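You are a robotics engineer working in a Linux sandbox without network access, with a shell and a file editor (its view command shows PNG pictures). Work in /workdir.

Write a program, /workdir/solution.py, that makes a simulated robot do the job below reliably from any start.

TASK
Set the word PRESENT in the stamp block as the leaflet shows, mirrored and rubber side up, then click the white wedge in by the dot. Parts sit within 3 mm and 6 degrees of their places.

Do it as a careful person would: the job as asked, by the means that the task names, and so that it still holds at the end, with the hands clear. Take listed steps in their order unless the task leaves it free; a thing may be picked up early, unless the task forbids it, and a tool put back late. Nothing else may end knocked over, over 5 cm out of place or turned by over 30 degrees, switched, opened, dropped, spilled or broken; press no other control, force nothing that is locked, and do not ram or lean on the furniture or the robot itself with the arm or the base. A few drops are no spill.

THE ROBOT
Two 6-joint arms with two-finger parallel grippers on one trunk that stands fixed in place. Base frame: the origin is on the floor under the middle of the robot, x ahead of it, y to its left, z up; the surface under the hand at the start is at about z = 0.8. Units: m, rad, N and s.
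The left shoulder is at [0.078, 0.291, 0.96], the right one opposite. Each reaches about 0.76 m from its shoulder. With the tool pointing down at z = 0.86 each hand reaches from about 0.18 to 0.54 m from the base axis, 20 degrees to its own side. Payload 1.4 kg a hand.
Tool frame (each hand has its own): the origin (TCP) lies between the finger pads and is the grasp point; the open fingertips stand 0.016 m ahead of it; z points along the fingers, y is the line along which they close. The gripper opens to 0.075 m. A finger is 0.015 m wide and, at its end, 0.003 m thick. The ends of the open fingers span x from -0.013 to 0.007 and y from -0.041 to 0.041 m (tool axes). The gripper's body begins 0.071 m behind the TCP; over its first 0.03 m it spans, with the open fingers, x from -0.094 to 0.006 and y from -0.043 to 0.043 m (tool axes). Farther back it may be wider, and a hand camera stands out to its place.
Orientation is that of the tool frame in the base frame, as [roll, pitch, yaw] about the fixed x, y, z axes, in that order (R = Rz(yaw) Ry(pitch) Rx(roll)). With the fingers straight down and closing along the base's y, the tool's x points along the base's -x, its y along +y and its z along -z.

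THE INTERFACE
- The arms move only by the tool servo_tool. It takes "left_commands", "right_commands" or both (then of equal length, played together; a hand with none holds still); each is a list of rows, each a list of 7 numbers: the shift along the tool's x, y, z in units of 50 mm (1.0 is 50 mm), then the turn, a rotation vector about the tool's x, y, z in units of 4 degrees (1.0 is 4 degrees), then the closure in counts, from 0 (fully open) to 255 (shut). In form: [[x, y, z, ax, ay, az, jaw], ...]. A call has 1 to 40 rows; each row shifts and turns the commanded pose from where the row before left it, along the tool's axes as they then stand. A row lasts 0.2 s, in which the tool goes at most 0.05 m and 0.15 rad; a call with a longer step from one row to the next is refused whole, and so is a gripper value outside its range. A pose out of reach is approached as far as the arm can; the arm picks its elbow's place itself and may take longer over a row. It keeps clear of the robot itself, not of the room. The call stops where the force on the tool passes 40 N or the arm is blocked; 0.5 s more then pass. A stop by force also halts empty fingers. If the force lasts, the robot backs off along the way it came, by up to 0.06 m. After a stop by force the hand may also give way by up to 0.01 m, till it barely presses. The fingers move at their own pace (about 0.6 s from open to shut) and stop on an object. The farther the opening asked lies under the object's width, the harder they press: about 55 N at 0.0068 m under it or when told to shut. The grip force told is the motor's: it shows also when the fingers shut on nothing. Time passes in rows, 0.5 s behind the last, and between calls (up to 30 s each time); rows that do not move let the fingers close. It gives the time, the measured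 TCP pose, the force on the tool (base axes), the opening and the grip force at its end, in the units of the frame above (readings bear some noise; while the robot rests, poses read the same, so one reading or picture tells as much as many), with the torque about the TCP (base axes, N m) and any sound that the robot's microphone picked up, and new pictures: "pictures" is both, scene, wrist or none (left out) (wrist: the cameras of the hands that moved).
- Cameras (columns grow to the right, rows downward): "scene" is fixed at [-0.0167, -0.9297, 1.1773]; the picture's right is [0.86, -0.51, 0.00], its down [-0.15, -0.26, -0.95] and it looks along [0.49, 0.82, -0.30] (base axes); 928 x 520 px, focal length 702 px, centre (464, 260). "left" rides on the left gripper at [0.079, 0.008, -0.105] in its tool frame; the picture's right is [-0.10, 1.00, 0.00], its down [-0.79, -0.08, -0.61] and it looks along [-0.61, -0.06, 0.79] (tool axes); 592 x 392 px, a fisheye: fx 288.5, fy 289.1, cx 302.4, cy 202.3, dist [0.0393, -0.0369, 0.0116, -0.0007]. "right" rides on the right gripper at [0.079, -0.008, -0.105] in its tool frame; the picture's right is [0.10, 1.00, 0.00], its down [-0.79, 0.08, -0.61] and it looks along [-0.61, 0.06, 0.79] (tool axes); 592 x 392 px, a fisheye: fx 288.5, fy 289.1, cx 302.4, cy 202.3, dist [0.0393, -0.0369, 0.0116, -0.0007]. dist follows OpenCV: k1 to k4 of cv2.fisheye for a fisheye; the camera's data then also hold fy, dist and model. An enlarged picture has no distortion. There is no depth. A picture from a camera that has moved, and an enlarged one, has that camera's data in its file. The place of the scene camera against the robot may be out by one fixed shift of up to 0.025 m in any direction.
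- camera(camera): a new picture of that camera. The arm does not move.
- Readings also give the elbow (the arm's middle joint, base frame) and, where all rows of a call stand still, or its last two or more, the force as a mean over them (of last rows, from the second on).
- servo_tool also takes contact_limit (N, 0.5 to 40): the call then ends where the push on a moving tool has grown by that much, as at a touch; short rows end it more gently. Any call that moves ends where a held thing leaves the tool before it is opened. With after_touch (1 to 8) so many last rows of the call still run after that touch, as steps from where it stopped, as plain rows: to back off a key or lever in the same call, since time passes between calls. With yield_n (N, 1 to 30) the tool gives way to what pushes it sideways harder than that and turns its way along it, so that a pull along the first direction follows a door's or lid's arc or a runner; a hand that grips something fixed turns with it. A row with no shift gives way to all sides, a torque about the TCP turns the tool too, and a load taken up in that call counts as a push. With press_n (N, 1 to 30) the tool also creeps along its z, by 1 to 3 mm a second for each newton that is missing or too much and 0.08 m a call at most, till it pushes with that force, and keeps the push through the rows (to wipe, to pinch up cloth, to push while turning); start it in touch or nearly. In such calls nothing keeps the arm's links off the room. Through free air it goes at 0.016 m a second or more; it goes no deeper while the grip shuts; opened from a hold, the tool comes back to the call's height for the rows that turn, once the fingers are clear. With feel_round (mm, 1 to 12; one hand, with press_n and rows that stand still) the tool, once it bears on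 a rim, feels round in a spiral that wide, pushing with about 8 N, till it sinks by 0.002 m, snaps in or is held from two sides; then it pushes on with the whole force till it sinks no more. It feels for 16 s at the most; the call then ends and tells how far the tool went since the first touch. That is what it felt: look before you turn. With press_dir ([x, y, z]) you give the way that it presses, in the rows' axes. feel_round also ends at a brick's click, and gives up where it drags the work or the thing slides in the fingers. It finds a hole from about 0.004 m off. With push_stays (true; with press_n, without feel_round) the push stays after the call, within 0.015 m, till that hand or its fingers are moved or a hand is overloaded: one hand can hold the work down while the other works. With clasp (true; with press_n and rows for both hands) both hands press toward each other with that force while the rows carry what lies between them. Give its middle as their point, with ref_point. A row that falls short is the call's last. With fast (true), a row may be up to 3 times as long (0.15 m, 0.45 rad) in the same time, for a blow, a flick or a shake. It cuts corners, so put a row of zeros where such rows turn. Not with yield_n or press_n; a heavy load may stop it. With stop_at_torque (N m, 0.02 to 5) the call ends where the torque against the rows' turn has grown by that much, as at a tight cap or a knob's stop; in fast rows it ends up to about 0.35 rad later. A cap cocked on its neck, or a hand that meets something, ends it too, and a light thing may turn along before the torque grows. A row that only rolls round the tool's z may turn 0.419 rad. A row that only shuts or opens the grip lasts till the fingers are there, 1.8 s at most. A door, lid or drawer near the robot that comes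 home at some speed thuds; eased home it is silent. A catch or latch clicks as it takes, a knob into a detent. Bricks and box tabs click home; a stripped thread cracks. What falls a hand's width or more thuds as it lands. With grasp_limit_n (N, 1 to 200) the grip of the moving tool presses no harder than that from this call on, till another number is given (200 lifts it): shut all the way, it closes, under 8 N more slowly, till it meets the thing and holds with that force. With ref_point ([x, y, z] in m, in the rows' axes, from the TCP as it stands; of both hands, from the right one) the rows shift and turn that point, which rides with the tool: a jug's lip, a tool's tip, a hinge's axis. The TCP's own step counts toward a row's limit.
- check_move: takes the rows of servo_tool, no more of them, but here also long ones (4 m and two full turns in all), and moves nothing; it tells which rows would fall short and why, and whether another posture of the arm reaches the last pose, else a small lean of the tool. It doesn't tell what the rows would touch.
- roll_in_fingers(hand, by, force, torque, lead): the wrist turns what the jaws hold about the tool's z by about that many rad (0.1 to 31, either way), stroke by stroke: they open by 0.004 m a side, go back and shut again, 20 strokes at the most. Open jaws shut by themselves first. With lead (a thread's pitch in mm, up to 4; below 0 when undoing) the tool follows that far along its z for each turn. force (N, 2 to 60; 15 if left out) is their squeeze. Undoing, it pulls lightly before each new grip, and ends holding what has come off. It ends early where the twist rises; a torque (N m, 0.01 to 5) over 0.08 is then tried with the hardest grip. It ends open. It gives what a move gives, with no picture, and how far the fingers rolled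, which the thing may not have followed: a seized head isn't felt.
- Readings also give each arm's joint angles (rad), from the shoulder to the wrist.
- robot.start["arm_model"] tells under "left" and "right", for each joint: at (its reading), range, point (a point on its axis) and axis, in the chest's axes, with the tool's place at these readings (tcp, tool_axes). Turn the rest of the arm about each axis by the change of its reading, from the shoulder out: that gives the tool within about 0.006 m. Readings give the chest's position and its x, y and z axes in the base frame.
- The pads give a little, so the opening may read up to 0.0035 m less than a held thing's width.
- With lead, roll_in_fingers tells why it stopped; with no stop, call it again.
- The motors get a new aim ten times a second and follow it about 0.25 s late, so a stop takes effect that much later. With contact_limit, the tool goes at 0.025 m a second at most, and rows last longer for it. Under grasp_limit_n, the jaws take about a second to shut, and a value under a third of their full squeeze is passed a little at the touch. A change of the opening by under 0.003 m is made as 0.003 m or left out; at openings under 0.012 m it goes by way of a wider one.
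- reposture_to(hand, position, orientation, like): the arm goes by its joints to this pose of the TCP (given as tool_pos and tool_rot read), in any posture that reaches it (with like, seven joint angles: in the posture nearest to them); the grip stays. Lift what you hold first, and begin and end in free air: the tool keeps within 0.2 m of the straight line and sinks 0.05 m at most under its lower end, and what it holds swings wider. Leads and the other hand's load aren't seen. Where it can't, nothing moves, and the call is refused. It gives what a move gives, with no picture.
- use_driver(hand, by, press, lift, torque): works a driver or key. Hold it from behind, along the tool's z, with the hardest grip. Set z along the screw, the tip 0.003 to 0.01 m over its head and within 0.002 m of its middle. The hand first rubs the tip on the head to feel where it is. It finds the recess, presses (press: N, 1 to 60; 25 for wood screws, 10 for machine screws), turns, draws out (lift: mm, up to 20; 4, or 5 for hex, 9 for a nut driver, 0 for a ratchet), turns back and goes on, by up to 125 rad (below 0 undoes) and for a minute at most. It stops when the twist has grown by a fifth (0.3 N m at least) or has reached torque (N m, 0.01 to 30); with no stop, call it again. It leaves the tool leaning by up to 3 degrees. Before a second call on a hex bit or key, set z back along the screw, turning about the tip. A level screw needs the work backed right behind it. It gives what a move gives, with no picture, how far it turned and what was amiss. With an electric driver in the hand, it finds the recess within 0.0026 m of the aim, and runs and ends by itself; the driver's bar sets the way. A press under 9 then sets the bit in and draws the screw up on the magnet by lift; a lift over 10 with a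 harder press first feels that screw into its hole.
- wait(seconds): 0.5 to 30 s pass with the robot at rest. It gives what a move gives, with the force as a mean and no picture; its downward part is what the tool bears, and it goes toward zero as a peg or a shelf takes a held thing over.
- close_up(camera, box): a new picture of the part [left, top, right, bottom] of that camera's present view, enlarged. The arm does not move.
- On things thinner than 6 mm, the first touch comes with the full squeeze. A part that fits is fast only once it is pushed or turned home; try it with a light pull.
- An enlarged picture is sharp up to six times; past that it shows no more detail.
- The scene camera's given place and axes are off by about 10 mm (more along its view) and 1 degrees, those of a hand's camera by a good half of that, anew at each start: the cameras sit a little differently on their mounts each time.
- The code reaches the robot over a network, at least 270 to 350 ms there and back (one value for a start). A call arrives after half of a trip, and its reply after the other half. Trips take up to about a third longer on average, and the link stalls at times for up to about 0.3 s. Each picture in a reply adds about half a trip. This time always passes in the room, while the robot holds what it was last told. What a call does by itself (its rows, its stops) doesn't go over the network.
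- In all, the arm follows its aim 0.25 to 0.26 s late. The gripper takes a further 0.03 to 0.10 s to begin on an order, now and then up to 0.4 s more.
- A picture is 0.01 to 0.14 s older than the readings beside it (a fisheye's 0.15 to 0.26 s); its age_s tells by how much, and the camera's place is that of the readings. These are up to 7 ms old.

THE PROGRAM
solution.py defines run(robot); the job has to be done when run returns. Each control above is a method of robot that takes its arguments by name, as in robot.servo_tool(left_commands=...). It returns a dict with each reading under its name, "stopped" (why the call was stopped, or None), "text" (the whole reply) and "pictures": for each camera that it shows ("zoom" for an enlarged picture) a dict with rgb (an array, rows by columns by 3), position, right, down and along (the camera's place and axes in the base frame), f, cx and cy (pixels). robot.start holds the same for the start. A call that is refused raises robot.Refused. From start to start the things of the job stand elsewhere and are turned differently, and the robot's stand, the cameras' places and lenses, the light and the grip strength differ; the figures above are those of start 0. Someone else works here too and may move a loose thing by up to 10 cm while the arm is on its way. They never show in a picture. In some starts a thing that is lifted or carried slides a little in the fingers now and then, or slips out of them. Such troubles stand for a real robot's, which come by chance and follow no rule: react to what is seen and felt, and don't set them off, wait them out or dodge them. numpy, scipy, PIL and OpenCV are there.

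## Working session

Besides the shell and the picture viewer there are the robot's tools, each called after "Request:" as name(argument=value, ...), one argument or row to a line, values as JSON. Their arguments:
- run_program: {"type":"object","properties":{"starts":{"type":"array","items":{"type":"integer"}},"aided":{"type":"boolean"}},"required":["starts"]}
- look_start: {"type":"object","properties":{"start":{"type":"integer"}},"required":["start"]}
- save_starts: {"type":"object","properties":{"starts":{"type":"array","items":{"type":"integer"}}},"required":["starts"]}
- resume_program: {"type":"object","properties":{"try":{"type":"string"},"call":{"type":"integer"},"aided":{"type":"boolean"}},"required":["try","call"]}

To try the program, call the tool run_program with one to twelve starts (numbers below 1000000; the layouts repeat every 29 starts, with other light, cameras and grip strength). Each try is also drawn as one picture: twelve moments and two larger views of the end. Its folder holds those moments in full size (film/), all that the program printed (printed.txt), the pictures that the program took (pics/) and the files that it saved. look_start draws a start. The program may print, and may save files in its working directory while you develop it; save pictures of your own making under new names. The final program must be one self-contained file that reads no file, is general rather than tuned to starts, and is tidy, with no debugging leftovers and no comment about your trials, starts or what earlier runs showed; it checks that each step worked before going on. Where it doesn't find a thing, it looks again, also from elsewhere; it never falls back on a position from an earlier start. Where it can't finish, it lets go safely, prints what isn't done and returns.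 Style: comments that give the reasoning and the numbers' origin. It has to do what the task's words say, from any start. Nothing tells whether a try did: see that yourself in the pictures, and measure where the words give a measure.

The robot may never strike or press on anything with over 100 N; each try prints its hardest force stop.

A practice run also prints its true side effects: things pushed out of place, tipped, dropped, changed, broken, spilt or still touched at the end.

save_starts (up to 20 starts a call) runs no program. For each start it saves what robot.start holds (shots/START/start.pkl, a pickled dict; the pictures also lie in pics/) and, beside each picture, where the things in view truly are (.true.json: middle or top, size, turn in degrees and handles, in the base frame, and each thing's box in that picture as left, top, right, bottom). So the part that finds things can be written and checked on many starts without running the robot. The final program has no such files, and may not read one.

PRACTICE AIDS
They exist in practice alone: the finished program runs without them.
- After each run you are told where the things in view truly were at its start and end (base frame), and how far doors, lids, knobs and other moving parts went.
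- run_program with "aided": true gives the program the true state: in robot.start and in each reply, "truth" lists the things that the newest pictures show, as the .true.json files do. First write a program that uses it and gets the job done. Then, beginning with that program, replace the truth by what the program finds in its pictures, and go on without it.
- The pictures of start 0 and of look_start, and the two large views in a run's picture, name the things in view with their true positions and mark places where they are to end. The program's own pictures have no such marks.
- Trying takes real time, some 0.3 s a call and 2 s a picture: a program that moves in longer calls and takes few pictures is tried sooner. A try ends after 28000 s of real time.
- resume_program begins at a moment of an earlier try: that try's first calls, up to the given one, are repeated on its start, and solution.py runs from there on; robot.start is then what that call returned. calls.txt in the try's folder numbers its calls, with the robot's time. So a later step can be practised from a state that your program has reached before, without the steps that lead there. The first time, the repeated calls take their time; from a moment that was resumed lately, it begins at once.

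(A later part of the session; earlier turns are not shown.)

```bash
cd /workdir; cat src/9_job.py
```

```text
# ---------------------------------------------------------------------------------------------
# Looking
# ---------------------------------------------------------------------------------------------

# Scores of merit(): in close-ups true poses get over 0.6 and false ones under 0.55; wide pictures
# show less, and what they suggest is always checked in a close-up before it is gripped.
SURE, LIKELY, FAINT = 0.57, 0.48, 0.38
# Places from which views cover the board and the table round it.
SEARCH_PLACES = [(0.06, -0.13), (-0.1, -0.16), (0.06, 0.02), (-0.12, 0.0), (-0.1, 0.17), (0.04, 0.17), (0, -0.25),
                 (0.09, -0.06), (0.08, -0.2)]


class Bench:
    """What is known of the things on the table, and the looking that keeps it true."""

    def __init__(self, robot):
        self.hands = [Hand(robot, side) for side in SIDES]
        self.hand = self.hands[0]                  # the one at work; the other waits at home
        self.word = [Part(*entry) for entry in WORD]
        self.stamps, self.wedge = self.word[:-1], self.word[-1]
        self.parts = self.word + [Part(*entry) for entry in SPARES]
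        self.leaflet = None
        self.ruled_out = []                        # colours and places that proved to be no part

    def others(self, part=None):
        return [other for other in self.parts if other.pose is not None and other is not part]

    def solids(self, part=None):
        """What may hide this part: the block, the board, the leaflet and all other parts."""
        poses = [(other, other.pose) for other in self.others(part) if not other.lost]
        if self.hand.load and self.hand.load[0] is not part:
            poses.append((self.hand.load[0], self.hand.tool @ self.hand.load[1]))
        return FIXTURE.solids + [solid(sheet_corners(self.leaflet))] + [carried(T, [other.solid])[0] for other, T in poses]

    def room(self, part=None, hand=None):
        """All but this part. A lost one still counts where it was, in case it was only overlooked."""
        hand = hand or self.hand
        other = self.hands[hand is self.hands[0]]
        return Room(self.others(part), self.leaflet, hand.base, other.tool_at(other.home))

    def use(self, hand):
        if hand is not self.hand:
            self.hand.travel(self.hand.home, self.room())
            self.hand = hand

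    # ----- The first look round

    def leave_start(self):
        """Brings both hands home, away from the leaflet's stand, which is as high as they are."""
        for hand in self.hands:
            hand.get_in_step()
            start = hand.reading
            x, y, z = start[:3, 3]
            places = []
            if z < 0.95:
                # A low hand has the leaning sheet over it or before it, and steps out first.
                places = [(x, y + 0.11, z), (x - 0.1, y + 0.11, z + 0.1)] if x > 0.4 else [(x - 0.06, y, z)]
                places.append((min(x - 0.06, 0.28), places[-1][1], 1.03))
            hand.follow([ik(hand.side, pose(start[:3, :3], place)) for place in places] + [hand.home], 0.025)

    def calibrate(self, hand):
        """Finds the camera's true place on the gripper, against several backgrounds if need be."""
        mounts = []
        for shift in (None, (0, 0), (0.04, -0.08), (-0.03, -0.04), (0.04, 0)):
            if shift is None:
                picture = hand.robot.start["pictures"][hand.side]
            else:
                place = (shift[0], shift[1] * SIDES[hand.side], 0)
                hand.follow([ik(hand.side, pose(p=place) @ fk(hand.side, hand.home))])
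                picture = hand.picture()
            mounts += [mount for mount in [fit_mount(picture, hand.side, hand.opening)] if mount is not None]
            if len(mounts) == 2:
                break
        if not mounts:
            raise Setback(f"the {hand.side} camera does not show the fingers clearly")
        hand.mount = mounts[0] @ twist(untwist(inv(mounts[0]) @ mounts[-1]) / 2)

    def find_block(self, hand):
        """Looks for the block from one high place after another."""
        s = SIDES[hand.side]
        for x, y, yaw in ((0.33, 0.12, -25), (0.3, 0.03, -10), (0.27, 0.2, -10), (0.33, 0.18, -45), (0.27, 0.1, 0)):
            hand.follow([ik(hand.side, pose(attitude(yaw * s, 10), (x, y * s, 1.0)))])
            picture = hand.picture()
            for guess in guess_block(hand.view_of(picture)):
                hand.base = inv(guess)
                view = hand.view_of(picture)
                if hand.place(view, FIXTURE.solids):
                    return view
            hand.base = np.eye(4)
        raise Setback("the stamp block was not found")

    def survey(self):
        """Finds the cameras' places, the block and the leaflet."""
        self.leave_start()
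        for hand in self.hands:
            self.calibrate(hand)
        left, right = self.hands
        views = [self.find_block(left)]
        # From its home the right hand sees the leaflet, and mostly the block too.
        right.base = twist(left.errors[6:12]) @ left.base
        views.append(right.look(FIXTURE.solids))
        if not views[-1].placed:
            left.follow([left.home])
            right.base = np.eye(4)
            self.find_block(right)
            right.follow([right.home])
            views[-1] = right.look(FIXTURE.solids)
        for shift in ((0, 0.08, 0), (0.02, 0.14, 0.02), None):
            self.leaflet, match = find_leaflet(views)
            log("leaflet", self.leaflet[:2, 3], match)
            if match > 0.7 or shift is None:       # its drawings in full view give about 1.1
                break
            right.follow([ik(right.side, pose(p=shift) @ fk(right.side, right.home))])
            views.append(right.look(FIXTURE.solids))
            right.follow([right.home])
        self.notice(views[0])

    def look_round(self):
        """Finds the parts that show in two looks over the board."""
        for point in ((-0.05, 0.1, BOARD_Z), (-0.05, -0.13, BOARD_Z)):
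            self.go_and_see(np.array(point), 0.27)
            self.examine(self.look())
        return True

    # ----- Looking for parts

    def go_and_see(self, point, distance, wanted=UP, seen_from=(), part=None):
        """Brings a camera to where it sees a point, or a part there, from about the wanted
        direction, and from elsewhere than before."""
        yaws, tilts, offs = grid(np.arange(-120, 121, 15), np.arange(-35, 21, 5), (4, 12, 20)).T
        R = attitude(yaws, tilts)
        options = []
        for hand in self.hands:
            # The point is to show so many degrees above the picture's middle, where the fingers end.
            rays = (R @ hand.mount[:3, :3] @ rot(0, rad(offs)))[..., 2]
            room = self.room(hand=hand)
            for reach in distance * np.array([1, 1.2, 1.5]):
                eyes = point - reach * rays
                tools = pose(R, eyes - R @ hand.mount[:3, 3])
                q = hand.solve(tools)
                ok = np.flatnonzero(joint_room(q) > 0.06)
                ok = ok[hand.clearances(q[ok], room, FULL_OPENING).min(1, initial=1) > 0.02]
                # Seen from 20 degrees aside, a part shows its sides as well as its top.
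                cost = ((np.arccos(-rays[ok] @ wanted) - rad(20)) / rad(20)) ** 2
                for eye in seen_from:
                    cost += 4 * ramp(norm(rays[ok] - unit(point - eye), axis=1), 0.6, 0.2)
                cost += 3 * hidden(point, eyes[ok], self.solids(part) if part else []) + 8 * hidden(point, eyes[ok], [room.sheet], 0.015)
                block = apply(inv(tools[ok] @ hand.mount), grid([0], (-BLOCK_Y, 0, BLOCK_Y), [0]))
                slopes = block[..., :2] / block[..., 2:].clip(0.01)
                cost += 1 - ((np.abs(slopes[..., 0]) < 1.2) & (np.abs(slopes[..., 1] + 0.25) < 0.45)).mean(1)
                cost += 0.4 * norm(q[ok] - hand.joints, axis=1) + 0.7 * (hand is not self.hand) + 3 * (reach / distance - 1)
                options += [(c, hand, q[k]) for c, k in zip(cost, ok)]
        for _, hand, q in sorted(options, key=lambda option: option[0])[:48:4]:
            if hand.route(q, self.room(hand=hand), FULL_OPENING, 0.006):
                self.use(hand)
                hand.jaw = FULL_OPENING
                return hand.travel(q, self.room())
        raise Setback("no camera can be brought to see that place")

    def look(self):
        """A picture by the hand at work, from which all that is known is brought up to date."""
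        view = self.hand.look(self.solids())
        if view.placed:
            self.notice(view)
        return view

    def notice(self, view):
        """Marks loose stamps that are no longer where they were as lost, and looks for the lost ones."""
        for part in self.others():
            if part.lost or part.seated or not part.colour:
                continue
            solids, middle = self.solids(part), part.pose[:3, 3]
            if view.scale(middle) < 0.9 or view.sees(apply(part.pose, part.skin[::7]), solids).mean() < 0.6:
                continue
            likeness = view.likeness(sample(view.rgb, view.pixels(apply(part.pose, part.spots))), part.colour)
            if likeness[[BODY, RUBBER]].max(0).mean() < 0.06:
                log("  gone", part.name, middle)
                part.lost = True
            elif view.scale(middle) > 1.35 * part.detail:
                self.adopt([part], view, [middle])
        lost = [part for part in self.parts if part.lost and part.colour]
        spots = colour_spots(view, {part.colour for part in lost}) if lost else {}
        for part in lost:
            self.adopt([part], view, spots[part.colour])

    def is_open(self, part, place):
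        """Whether a place is neither another part's nor ruled out for this one."""
        taken = [other.pose[:3, 3] for other in self.others(part) if not other.lost]
        taken += [spot for colour, spot in self.ruled_out if colour == part.colour]
        if self.hand.load:
            taken.append((self.hand.tool @ self.hand.load[1])[:3, 3])
        on_block = (np.abs(place[:2]) < (BLOCK_X, BLOCK_Y)).all()
        return all(norm(place - spot) > 0.013 for spot in taken) and (part in self.word or not on_block)

    def adopt(self, parts, view, places, least=LIKELY):
        """Takes the best pose that any of these parts has near any of the places, if it is good enough."""
        found = [(*locate(view, part, place, 15, self.solids(part))[0], part)
                 for part, place in product(parts, places) if self.is_open(part, place)]
        found = [(score, T, part) for score, T, part in found if score > least and self.is_open(part, T[:3, 3])]
        if found:
            score, T, part = ranked(found)[0]
            part.pose, part.detail, part.lost = T, view.scale(T[:3, 3]), False
            log("  adopt", part.name, "%.2f" % score, describe(T, part))

    def examine(self, view, on_paper=False, least=SURE):
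        """Checks in close-ups what might be a lost part. On the board the wedge shows as a pale
        patch, as does a stamp from straight above; on the white paper it shows by its edges alone."""
        colours = sorted({part.colour for part in self.parts if part.lost and part.colour}) + [None]
        spots = colour_spots(view, colours)
        if on_paper:
            strip = outline(rectangle(BOARD_X + 0.022, BOARD_Y + 0.022, TABLE_Z + 0.008, BOARD_MID), 0.033)[:, :3]
            strip = strip[view.sees(strip, self.solids()) & (norm(strip - view.eye, axis=1) < 0.3)]
            found = ranked(locate(view, self.wedge, place, 24, self.solids())[0] for place in strip)
            log("  paper", [("%.2f" % score, (T[:2, 3] * 1e3).round()) for score, T in found[:4]])
            hints = [T[:3, 3] for score, T in distinct(self.wedge, found) if score > FAINT]
            spots[None] = [*spots[None], *[place for place in hints if self.is_open(self.wedge, place)][:3]]
        for colour, places in spots.items():
            for place in places:
                parts = [part for part in self.parts if part.lost and colour in (None, part.colour) and self.is_open(part, place)]
                if parts:
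                    self.adopt(parts, self.hand.enlarge(view, place, 0.075), [place], least)

    def search(self, part):
        """Looks where the part was last, then goes on with its rounds over the board, each from
        other sides than those before, until something like the part turns up."""
        def found_at(x, y, distance, seen_from=(), least=SURE):
            self.go_and_see(np.array([x, y, BOARD_Z]), distance, seen_from=seen_from)
            view = self.look()
            if part.lost:
                self.examine(view, part is self.wedge, least)
            return not part.lost

        if part.pose is not None and found_at(*part.pose[:2, 3], 0.23):
            return
        for _ in range(3 * len(SEARCH_PLACES)):
            rounds, k = divmod(len(part.sought), len(SEARCH_PLACES))
            if rounds > 1 and k == 0:              # it may have been ruled out wrongly, or taken for another
                self.ruled_out.clear()
                for other in self.parts:
                    other.lost = not other.seated
            try:
                if found_at(*SEARCH_PLACES[k], (0.22, 0.18, 0.28)[rounds % 3], part.sought[k::len(SEARCH_PLACES)],
                            LIKELY if rounds else SURE):
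                    return
            finally:
                part.sought.append((self.hand.tool @ self.hand.mount)[:3, 3])
        raise Setback(f"the {part.name} was not found")

    def inspect(self, part):
        """Finds how a part lies, in close-ups from as many sides as it takes to be sure."""
        zooms, earlier = [], []
        for _ in range(9):
            if part.lost:
                zooms, earlier = [], []
                self.search(part)
            before = part.pose[:3, 3]
            wanted = unit(UP + 0.8 * part.pose[:3, 2] * bool(part.colour))
            self.go_and_see(before, 0.17, wanted, [zoom.eye for zoom in zooms], part)
            view = self.look()
            if norm(part.pose[:3, 3] - before) > 0.025:             # it has turned up elsewhere
                zooms, earlier = [], []
                continue
            zooms.append(self.hand.enlarge(view, part.pose[:3, 3], 0.075))
            solids = self.solids(part)
            found = locate(zooms[-1], part, part.pose[:3, 3], 14, solids)
            if earlier:                            # no two views agree to the millimetre, so each judges alone
                found = distinct(part, [(np.mean([locate_near(zoom, part, T, solids)[0] for zoom in zooms]), T)
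                                        for _, T in found[:4] + earlier])
            (score, T), (rival, _), earlier = *found[:2], found[:3]
            log("inspect", part.name, self.hand.side, "%.2f rival %.2f" % (score, rival), describe(T, part), show(zooms[-1], part, T))
            if score > LIKELY:
                part.pose, part.detail, part.lost = T, zooms[-1].scale(T[:3, 3]), False
< truncated lines 273-335 >
...lan.tool(), part)
        hand.straight(pose(p=0.75 * plan.approach) @ plan.tool())
        hand.straight(plan.tool())
        self.check_place(part)
        hand.settle(plan.tool(), 0.002)
        hand.set_jaw(0.0)
        log("grip", part.name, "%.1f of %.1f" % (hand.opening * 1e3, plan.width * 1e3), hand.reply[hand.side + "_grip_force"])
        # The pads centre the part, and turn its faces parallel to them unless they hold it by its
        # edges. They give by up to 3.5 mm.
        held = inv(hand.tool) @ part.pose
        held[1, 3] = 0
        side = 2 * part.half[np.abs(held[1, :3]).argmax()]
        if not (side if plan.square else 2 * part.half.min()) - 0.0045 < hand.opening < plan.width + 0.002:
            raise Setback(f"the grip on the {part.name} missed")
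        if plan.square or hand.opening < side + 0.001:
            held = flattened(held, np.array([0, 1, 0]))
        hand.load, part.pose = (part, held), None
        hand.rise(0.03, self.room())
        self.check_load()
        part.tried.clear()
        return plan

    def release(self):
        """Notes that the held part now lies below the hand."""
        (part, held), self.hand.load = self.hand.load, None
        part.pose, part.detail = part.settled(flattened(self.hand.tool @ held)), 0
        return part

    def let_go(self):
        """Opens the fingers a little and draws them up."""
        hand = self.hand
        room = self.room(self.release() if hand.load else None)
        hand.set_jaw(hand.opening + 0.012)
        hand.rise(0.035, room)

    def carry(self, T):
        hand = self.hand
        hand.travel(hand.solve(T @ inv(hand.load[1])), self.room())

    def put_down(self, T):
        hand = self.hand
        self.carry(pose(p=0.022 * UP) @ T)
        tool = T @ inv(hand.load[1])               # a slip in the fingers must not turn the hand
        self.check_load()
        part, held = hand.load
        tool = part.settled(tool @ held) @ inv(held)
        self.check_room(tool, load=hand.load)
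        hand.straight(tool, free=False)
        hand.settle(tool, (0.005, 0.005, 0.002), free=False)
        self.let_go()

    def recover(self):
        """Frees the hand: what it still holds goes down where there is room."""
        hand = self.hand
        for attempt in range(6):
            try:
                if hand.load and hand.is_empty():
                    self.release().lost = True
                if not hand.load:
                    return self.let_go()
                hand.rise(0.025, self.room())
                self.check_load()
                (part, held), room = hand.load, self.room()
                tips = Rotation.from_rotvec(np.outer(rad([0, 90, -90]), hand.tool[:3, 1])).as_matrix()
                faces = np.array([flattened(pose(R) @ hand.tool @ held)[:3, :3] for R in tips])
                R = (rot(2, rad(np.arange(0, 360, 15)))[:, None] @ faces).reshape(-1, 1, 3, 3)
                poses = part.settled(pose(R, free_places(room)).reshape(-1, 4, 4))
                costs = hand.strain(poses @ inv(held), room, hand.opening + 0.01) + poses[:, 2, 2] * -0.5
                return self.put_down(poses[np.argsort(costs)[3 * attempt]])
            except Setback:
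                log("RECOVER")
                continue
        if hand.load:                              # no better place can be reached: straight down
            part, held = hand.load
            hand.straight(part.settled(hand.tool @ held) @ inv(held), free=False)
        self.let_go()

    # ----- The slot

    def place_of(self, part):
        """The y of a part's middle in the finished row."""
        widths = [2 * other.half[0] for other in self.word[:self.word.index(part)]]
        return SLOT_Y - sum(widths) - part.half[0]

    def entry_of(self, part):
        """The y at which a part goes in: a little short of the row, or midway in what is left."""
        end = min([SLOT_Y] + [other.pose[1, 3] - other.half[0] for other in self.stamps if other.seated])
        return end - part.half[0] - min(INSERT_GAP, (end + SLOT_Y) / 2 - part.half[0])

    def stands_in_row(self, part):
        """Whether the part stands in the slot the right way round, near enough for the next to
        push it home. The wedge need not be down yet."""
        x, y, z = part.pose[:3, 3]
        upright = min(difference(part, part.pose, pose(goal[:3, :3], part.pose[:3, 3])) for goal in slot_poses(part, 0))
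        return upright < 0.003 and abs(x) < 0.003 and abs(y - self.place_of(part)) < 0.005 and z < part.half[2] - 0.003

    def seat(self, part):
        """Notes that the part is in the row, and has pushed the earlier ones along."""
        part.seated, part.lost = True, False
        short = np.clip(self.place_of(part) - part.pose[1, 3] - 0.002, 0, None)
        for other in self.stamps[:self.word.index(part) + 1]:
            y = max(self.place_of(other) - short, -1 if other is part else other.pose[1, 3])
            other.pose = pose(rot(2, -np.pi / 2), (0, y, SLOT_Z + other.half[2]))

    def insert(self, goal):
        """Lowers the held part into the slot at goal, and slides a stamp up to the row."""
        hand, part = self.hand, self.hand.load[0]
        aside = np.zeros(3)

        def foot():
            return apply(hand.tool @ hand.load[1], [-part.half[2] * UP])[0]

        def move_foot(y, z, free):
            hand.straight(pose(goal[:3, :3], aside + (0, y, z + part.half[2])) @ inv(hand.load[1]), 0.006, free)

        def check():
            if not self.check_load():
                raise Setback(f"the {part.name} cannot be made out in the fingers")
            self.check_room(goal @ inv(hand.load[1]))

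        def slide():
            aside[1] = 0
            for push in (0.004, 0.007, 0.01):
                move_foot(self.place_of(part) + push, -INSERT_DEPTH, False)
                lag = self.place_of(part) + push - foot()[1]
                log("slid", push, "lag %.1f z %.1f" % (lag * 1e3, foot()[2] * 1e3), hand.reply[hand.side + "_force"])
                if lag > 0.003 or foot()[2] > -0.0025:             # it has met the row, or ridden up
                    break
            return foot()[2] < -0.004

        entry = goal[1, 3]
        self.carry(pose(p=(INSERT_DEPTH + 0.024) * UP) @ goal)
        check()
        move_foot(entry, 0.019, True)              # lined up while still above the row's letters
        move_foot(entry, 0.005, bool(part.colour))
        # The slot's play and the foot's chamfer take in about 1.2 mm of error, and the arm scatters
        # by nearly as much. So it tries lightly, and lifts off again if the part stops on the rim.
        for attempt in range(10):
            if attempt % 3 == 0:
                check()
            move_foot(entry, -INSERT_DEPTH, False)
            if foot()[2] < -0.0025:
                check()
            log("down", ((foot() - (0, entry, 0)) * 1e3).round(1), (aside * 1e3).round(1), np.degrees(untwist(hand.tool @ hand.load[1] @ inv(goal))[3:]).round(1), hand.reply[hand.side + "_force"])
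            if foot()[2] >= -0.0025:
                aside[:2] = (aside - 0.35 * (foot() - (0, entry, 0)))[:2].clip(-0.0025, 0.0025)
            elif part is self.wedge or slide():
                break
            move_foot(entry, max(foot()[2], 0) + 0.005, bool(part.colour))
        else:
            raise Setback(f"the {part.name} does not go into the slot")
        y = min(foot()[1], self.place_of(part))
        self.let_go()
        part.pose, part.detail = pose(goal[:3, :3], (0, y, SLOT_Z + part.half[2])), np.inf
        for either in self.hands:                  # a push on the block may slide the board a little
            either.covariance += 0.0015 ** 2 * SLIDE

    def check_seat(self, part, view):
        """Whether a close-up from that view shows the part standing in the row as it was put."""
        zoom, solids = self.hand.enlarge(view, part.pose[:3, 3], 0.07), self.solids(part)
        starts = [pose(p=(0, shift, 0)) @ part.pose for shift in (0, -0.003, 0.003, -0.006, 0.006)]
        prior = firmness((0.001, 0.01, 0.0005 if part.colour else 0.003, 0.01, 0.01, 0.03))
        poses = [fit_part(zoom, part, start, lambda _: start, prior, solids) for start in starts]
        score, T = ranked((merit(zoom, part, T, solids), T) for T in poses)[0]
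        rival = max(other for other, A in locate(zoom, part, T[:3, 3], 10, solids) if difference(part, A, T) > 0.005)
        log("seat", part.name, "%.2f rival %.2f" % (score, rival), describe(T, part), show(zoom, part, T))
        # The slot hides the wedge's foot, and the little that shows suits other poses nearly as well.
        clear = score > max(SURE, rival) if part.colour else score > max(LIKELY, rival - 0.05)
        if clear:
            part.pose = T
        return clear and self.stands_in_row(part)

    def look_over(self):
        """The parts of the word that none of up to three looks at the row shows in their places."""
        doubtful, views = self.word, []
        while doubtful and len(views) < 3:
            middle = np.array([0, np.mean([self.place_of(part) for part in doubtful]), 0])
            self.go_and_see(middle, 0.19, seen_from=[view.eye for view in views])
            views.append(self.look())
            if views[-1].placed:
                doubtful = [part for part in doubtful if not self.check_seat(part, views[-1])]
        if not any(view.placed for view in views):
            raise Setback("the block is no longer where it was")
        return doubtful

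    # ----- The steps. Each tells whether it is through, and is repeated until it is.

    def advance(self, part):
        """Brings the part one grasp nearer to its place in the row."""
        self.inspect(part)
        if not self.stands_in_row(part):
            plan = self.pick(part)
            cost, direct, T = plan.destination(self.hand.load[1], self.room())
            log("destination", "%.2f" % cost, direct, describe(T), "tilt %.0f" % tilt_of((T @ inv(self.hand.load[1]))[:3, :3]))
            if not np.isfinite(cost):
                raise Setback(f"the {part.name} sits badly in the fingers")
            if not direct:
                self.put_down(T)
                return False
            self.insert(T)
            if not self.check_seat(part, self.look()):
                return False
        self.seat(part)
        return True

    def take_out(self, part):
        """Lays a part from the row back on the board."""
        part.seated = False
        self.inspect(part)
        if ground(part.pose[:3, 3]) > CLEAT_Z:
            self.pick(part)
            self.recover()
        return ground(part.pose[:3, 3]) <= CLEAT_Z

    def set_row(self):
        """Sets the stamps in the leaflet's order, then the wedge, and looks the row over. If a
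        part is amiss by then, those after it come out again."""
        for part in self.word:
            if not part.seated:
                self.persist(self.advance, part)
        for part in self.look_over():
            part.seated = False
            self.inspect(part)
            if not self.stands_in_row(part):
                for later in self.word[:self.word.index(part):-1]:
                    self.persist(self.take_out, later)
                return False
            part.seated = True
        return True

    def lock(self):
        """Makes sure of the row, and presses on the wedge with the shut fingertips until it clicks."""
        if self.clicked():
            return True
        self.persist(self.set_row, tries=3)
        # The fingertips lie across the slot, to keep off the taller stamp beside the wedge. Leaning
        # by 15 degrees, they press with their front edge, and that stands right under the wrist.
        wedge, tip = self.wedge, np.array([0.006, 0, 0.016])
        yaws, tilts, _ = grid(np.arange(-30, 31, 10), np.arange(5, 41, 5), [0]).T
        R = attitude(yaws, tilts)
        top = np.array([0, self.place_of(wedge) - 0.001, SLOT_Z + 2 * wedge.half[2]])
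        tools = pose(R, top - R @ tip)
        costs = np.array([hand.strain(tools, self.room(wedge, hand), 0.0) + 0.7 * (hand is not self.hand)
                          + np.abs(yaws) / 30 + np.abs(tilts - 15) / 15 + repeats(wedge.tried, hand, R, 12)
                          for hand in self.hands])
        if not np.isfinite(costs.min()):
            raise Setback("no hand reaches the wedge's top")
        which, best = np.unravel_index(costs.argmin(), costs.shape)
        hand, tool = self.hands[which], tools[best]
        wedge.tried.append((hand, R[best]))
        log("press", costs.min(), hand.side, yaws[best], tilts[best])
        self.use(hand)
        hand.jaw = 0.0
        hand.travel(hand.solve(pose(p=0.028 * UP) @ tool), self.room())
        self.look()
        for _ in range(3):                         # until the tips have come down on its middle
            hand.straight(pose(p=0.012 * UP) @ tool)
            self.look()
            hand.straight(tool, 0.006, free=False)
            miss = apply(hand.tool, [tip])[0] - top
            log("landed", miss * 1e3, hand.reply[hand.side + "_force"])
            if (np.abs(miss[:2]) < (0.003, 0.002)).all():
                break
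        # Push fits take up to 30 N, of which the touch gives about 4. Rocking frees a wedge that sticks.
        rocking = 2 * np.array([(0, 0, 0), (1, 0, 0), (0, -1, 0), (-1, 0, 0), (0, 1, 0), (0, 0, 0)])
        for force in (15, 26):
            if not self.clicked():
                hand.push(tip, rocking - force * UP)
                log("pressed", force, (apply(hand.tool, [tip])[0] - top) * 1e3, hand.reply[hand.side + "_force"], hand.reply.get("heard"))
        hand.straight(pose(p=0.03 * UP) @ tool)
        return self.clicked()

    def clicked(self):
        return any(hand.clicked for hand in self.hands)

    def persist(self, step, *arguments, tries=14):
        trouble = "it did not come out right"
        for _ in range(tries):
            try:
                if step(*arguments):
                    return
            except Setback as setback:
                log("SETBACK", setback)
                trouble = setback
                self.recover()
        raise Setback(trouble)


def run(robot):
    job = Job(robot)
    try:
        job.survey()
        job.persist(job.look_round, tries=3)
        job.persist(job.lock, tries=5)
        doubtful = [part.name for part in job.look_over()]
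        print("PRESENT is set, and the wedge has clicked in.", *(f"The last look is unclear on the {name}." for name in doubtful))
    except Setback as setback:
        missing = [stamp.name for stamp in job.stamps if not stamp.seated]
        print(f"Not done: {setback}. Not in place: {', '.join(missing + ['wedge'])}.")
    try:
        if job.leaflet is not None:
            job.hand.travel(job.hand.home, job.room())
    except Setback as setback:
        print(f"The hand stays where it is: {setback}.")
```

```bash
cd /workdir; sed -n 268,340p src/9_job.py; cat src/0_head.py src/1_arm.py
```

```text
                                        for _, T in found[:4] + earlier])
            (score, T), (rival, _), earlier = *found[:2], found[:3]
            log("inspect", part.name, self.hand.side, "%.2f rival %.2f" % (score, rival), describe(T, part), show(zooms[-1], part, T))
            if score > LIKELY:
                part.pose, part.detail, part.lost = T, zooms[-1].scale(T[:3, 3]), False
            if score > SURE and (view.placed and score > rival + 0.08 or len(zooms) == 3):
                return
            if score < LIKELY or len(zooms) == 3:
                self.ruled_out.append((part.colour, before))
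                part.lost = True
        raise Setback(f"the {part.name} could not be made out")


# ---------------------------------------------------------------------------------------------
# The job
# ---------------------------------------------------------------------------------------------

class Job(Bench):
    """Takes the parts to the slot, one after the other."""

    # ----- Taking and putting down

    def check_place(self, part):
        """Refines a part's pose from where the hand stands, just before it is gripped."""
        before = part.pose
        view, solids = self.look(), self.solids(part)
        if view.sees(apply(before, part.skin), solids).mean() < 0.5:
            log("check", part.name, "hidden")
            return                                 # hidden from here; the grip will tell
        zoom = self.hand.enlarge(view, before[:3, 3], 0.06)
        score, T = locate_near(zoom, part, before, solids)
        log("check", part.name, "%.2f" % score, "%.1f" % (difference(part, T, before) * 1e3), describe(T, part), show(zoom, part, T))
        if score < LIKELY:
            raise Setback(f"the {part.name} is not as it was")
        part.pose, part.lost = T, False

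    def check_load(self):
        """Finds how the held part sits in the fingers now. False if the picture does not tell."""
        hand = self.hand
        part, held = hand.load
        view = self.look()
        if hand.is_empty():
            raise Setback(f"the {part.name} has slipped out")
        zoom = hand.enlarge(view, (hand.tool @ held)[:3, 3], 0.06)
        score, now = locate_held(zoom, part, hand.tool, held, self.solids(part))
        log("load", part.name, "%.2f" % score, ((now - held)[:3, 3] * 1e3).round(1), (untwist(now @ inv(held))[4] * 1e3).round(), describe(hand.tool @ now, part), show(zoom, part, hand.tool @ now))
        if score > 0.45:
            hand.load = (part, now)
        return score > 0.45

    def check_room(self, tool, part=None, load=None):
        """Makes sure that the hand still fits at a pose: things may have been moved meanwhile."""
        hand = self.hand
        q = hand.solve(tool)
        opening = hand.opening if hand.load else hand.jaw
        if joint_room(q) < -0.02 or hand.clearances(q, self.room(part), opening, load).min() < -0.004:
            raise Setback("the hand no longer fits where it was to go")

    def pick(self, part):
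        """Takes the part with the first grasp of the best plan for it, and gives that plan."""
        plan = Plan(self.hands, part, self.entry_of(part), [self.room(part, hand) for hand in self.hands])
        hand = plan.hand
        part.tried.append((hand, plan.tool()[:3, :3]))
        self.use(hand)
        hand.jaw = plan.width + SPARE_OPENING
        hand.travel(hand.solve(pose(p=plan.approach) @ plan.tool()), self.room())
        self.check_place(part)
        self.check_room(plan.tool(), part)
        hand.straight(pose(p=0.75 * plan.approach) @ plan.tool())
        hand.straight(plan.tool())
        self.check_place(part)
        hand.settle(plan.tool(), 0.002)
        hand.set_jaw(0.0)
"""Set PRESENT in the stamp block, mirrored and rubber side up, and click the wedge in.

The arms' readings are off by millimetres and degrees, so all fine work is judged in the hand
cameras. Each picture is fitted to the block and its board, which tells where that hand truly is.
Parts are found by colour and outline. A part that lies on its side, or that no hand can bring to
the slot the right way round, is first set down elsewhere on the board and taken anew.

Unless a comment says otherwise, places are in metres in the block's frame: origin in the middle
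of its top, x away from the robot, y along the slot away from the dot, z up. A pose is a 4 x 4
matrix, and most helpers also take stacks of them.
"""
from functools import cached_property
from itertools import product

import cv2
import numpy as np
from scipy import sparse
from scipy.spatial import ConvexHull
from scipy.spatial.transform import Rotation

rad = np.radians
norm = np.linalg.norm
UP = np.array([0.0, 0.0, 1.0])


# ---------------------------------------------------------------------------------------------
# Geometry
# ---------------------------------------------------------------------------------------------

def rot(axis, angle):
    """Rotation about the x, y or z axis (0, 1, 2)."""
    angle = np.asarray(angle, float)
    i, j = (axis + 1) % 3, (axis + 2) % 3
    R = np.zeros(angle.shape + (3, 3))
    R[..., axis, axis] = 1
    R[..., i, i] = R[..., j, j] = np.cos(angle)
    R[..., j, i], R[..., i, j] = np.sin(angle), -np.sin(angle)
    return R


def pose(R=np.eye(3), p=(0, 0, 0)):
    R, p = np.asarray(R, float), np.asarray(p, float)
    T = np.zeros(np.broadcast_shapes(R.shape[:-2], p.shape[:-1]) + (4, 4))
    T[..., :3, :3], T[..., :3, 3], T[..., 3, 3] = R, p, 1
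    return T


def inv(T):
    R = np.swapaxes(T[..., :3, :3], -1, -2)
    return pose(R, -(R @ T[..., :3, 3:])[..., 0])


def apply(T, points):
    return np.asarray(points) @ np.swapaxes(T[..., :3, :3], -1, -2) + T[..., None, :3, 3]


def twist(v):
    """The pose of a shift and a rotation vector, given as six numbers."""
    v = np.array(v, float)
    return pose(Rotation.from_rotvec(v[..., 3:]).as_matrix(), v[..., :3])


def untwist(T):
    return np.concatenate([T[..., :3, 3], Rotation.from_matrix(T[..., :3, :3]).as_rotvec()], -1)


def unit(v):
    return v / (norm(v, axis=-1, keepdims=True) + 1e-12)


def ramp(value, low, high):
    """0 at low, 1 at high."""
    return np.clip((value - low) / (high - low), 0, 1)


def grid(xs, ys, zs):
    return np.stack(np.meshgrid(xs, ys, zs, indexing="ij"), -1).reshape(-1, 3).astype(float)


def rectangle(half_x, half_y, z, x=0.0):
    """Corners of a level rectangle, anticlockwise from above."""
    return np.array([[x + a * half_x, b * half_y, z] for a, b in ((-1, -1), (1, -1), (1, 1), (-1, 1))])


def segment(a, b, step):
    """Evenly spaced points on an edge, each with the edge's direction: rows of six numbers."""
    a, b = np.asarray(a, float), np.asarray(b, float)
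    n = max(1, round(norm(b - a) / step))
    return np.hstack([a + (np.arange(n)[:, None] + 0.5) / n * (b - a), np.tile(unit(b - a), (n, 1))])


def outline(corners, step):
    return np.vstack([segment(a, b, step) for a, b in zip(corners, np.roll(corners, -1, 0))])


def solid(corners):
    """The planes (outward normal, offset) that bound the convex hull of the corners."""
    planes = ConvexHull(corners).equations
    return planes[np.unique(planes.round(5) + 0.0, axis=0, return_index=True)[1]]


def hidden(eye, points, solids, skin=-2e-4):
    """Which points the solids, thickened by skin, hide from the eye (or each from its own eye)."""
    result = np.zeros(len(points), bool)
    for planes in solids:
        a = eye @ planes[:, :3].T + planes[:, 3] - skin
        b = points @ planes[:, :3].T + planes[:, 3] - skin
        t = a / np.where(np.abs(a - b) < 1e-12, -1e-12, a - b)
        result |= np.where(a > b, t, 0).max(1) < np.where(a > b, 1, t).min(1).clip(None, 1)
    return result


def carried(T, solids):
    return [planes @ inv(T) for planes in solids]
# ---------------------------------------------------------------------------------------------
# The arm's kinematics (base frame), from robot.start["arm_model"]
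# ---------------------------------------------------------------------------------------------

SIDES = {"left": 1, "right": -1}
# Joints: base, shoulder, elbow, wrist pitch, wrist yaw, roll. The elbow is kept 0.4 rad short of
# straight, where small shifts of the tool would need large turns.
JOINT_LOW = np.array([-2.583, -1.536, 0.4, -1.536, -1.536, -2.059])
JOINT_HIGH = np.array([2.583, 2.059, 3.054, 1.536, 1.536, 2.059])
SHOULDER, UPPER_ARM, FOREARM, WRIST = 0.02, 0.264, (0.245, 0.06), 0.074
FLANGE_TO_TCP = np.array([0.0439, 0, 0.1663])
FORWARD = rot(1, np.pi / 2)
DOWN = rot(1, np.pi)


def arm_base(side):
    return np.array([0.06, 0.3 * SIDES[side], 0.96])


def links(side, q):
    """The poses behind each of the six joints, and last that of the tool."""
    q = np.asarray(q, float)
    steps = [pose(rot(2, q[..., 0]), arm_base(side)),
             pose(rot(1, q[..., 1]), (SHOULDER, 0, 0)),
             pose(rot(1, q[..., 2] - np.pi / 2), (0, 0, UPPER_ARM)),
             pose(rot(1, q[..., 3]), (FOREARM[0], 0, FOREARM[1])),
             pose(rot(2, q[..., 4]), (WRIST, 0, 0)),
             pose(FORWARD @ rot(2, q[..., 5])),
             pose(p=FLANGE_TO_TCP)]
    chain = steps[:1]
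    for step in steps[1:]:
        chain.append(chain[-1] @ step)
    return chain


def fk(side, q):
    return links(side, q)[-1]


def ik(side, T):
    """Joint angles for a tool pose, elbow up. Out of reach, the elbow lies beyond its range."""
    R = T[..., :3, :3]
    wrist = T[..., :3, 3] - R @ FLANGE_TO_TCP - arm_base(side)
    base = np.arctan2(wrist[..., 1], wrist[..., 0])
    along = (rot(2, -base) @ R)[..., 2]
    yaw = np.arcsin(np.clip(along[..., 1], -1, 1))
    pitch = np.arctan2(-along[..., 2], along[..., 0])
    out = np.hypot(wrist[..., 0], wrist[..., 1]) - SHOULDER - WRIST * np.cos(pitch)
    high = wrist[..., 2] + WRIST * np.sin(pitch)
    span = np.hypot(out, high)
    cosine = (UPPER_ARM ** 2 + span ** 2 - np.hypot(*FOREARM) ** 2) / (2 * UPPER_ARM * span)
    upper = np.arctan2(high, out) + np.arccos(np.clip(cosine, -1, 1))
    fore = (np.arctan2(FOREARM[1], FOREARM[0])
            - np.arctan2(high - UPPER_ARM * np.sin(upper), out - UPPER_ARM * np.cos(upper)))
    rest = np.swapaxes(rot(2, base) @ rot(1, pitch) @ rot(2, yaw) @ FORWARD, -1, -2) @ R
    return np.stack([base, np.pi / 2 - upper, np.where(np.abs(cosine) < 1, fore + upper, 0),
                     pitch - fore, yaw, np.arctan2(rest[..., 1, 0], rest[..., 0, 0])], -1)


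def joint_room(q):
    """How far the tightest joint is from its limit."""
    return np.minimum(q - JOINT_LOW, JOINT_HIGH - q).min(-1)


def attitude(yaw, tilt):
    """Fingers down, turned by yaw and leaning by tilt toward the camera's side (degrees)."""
    return rot(2, rad(yaw)) @ rot(1, -rad(tilt)) @ DOWN


def nominal_mount(side):
    """The hand camera in the tool frame, as the robot's description gives it."""
    s = SIDES[side]
    right, along = np.array([-0.0976 * s, 0.9952, 0]), np.array([-0.6092, -0.0597 * s, 0.7908])
    R = Rotation.from_matrix(np.c_[right, np.cross(along, right), along]).as_matrix()
    return pose(R, (0.0792, 0.0078 * s, -0.1047))
```

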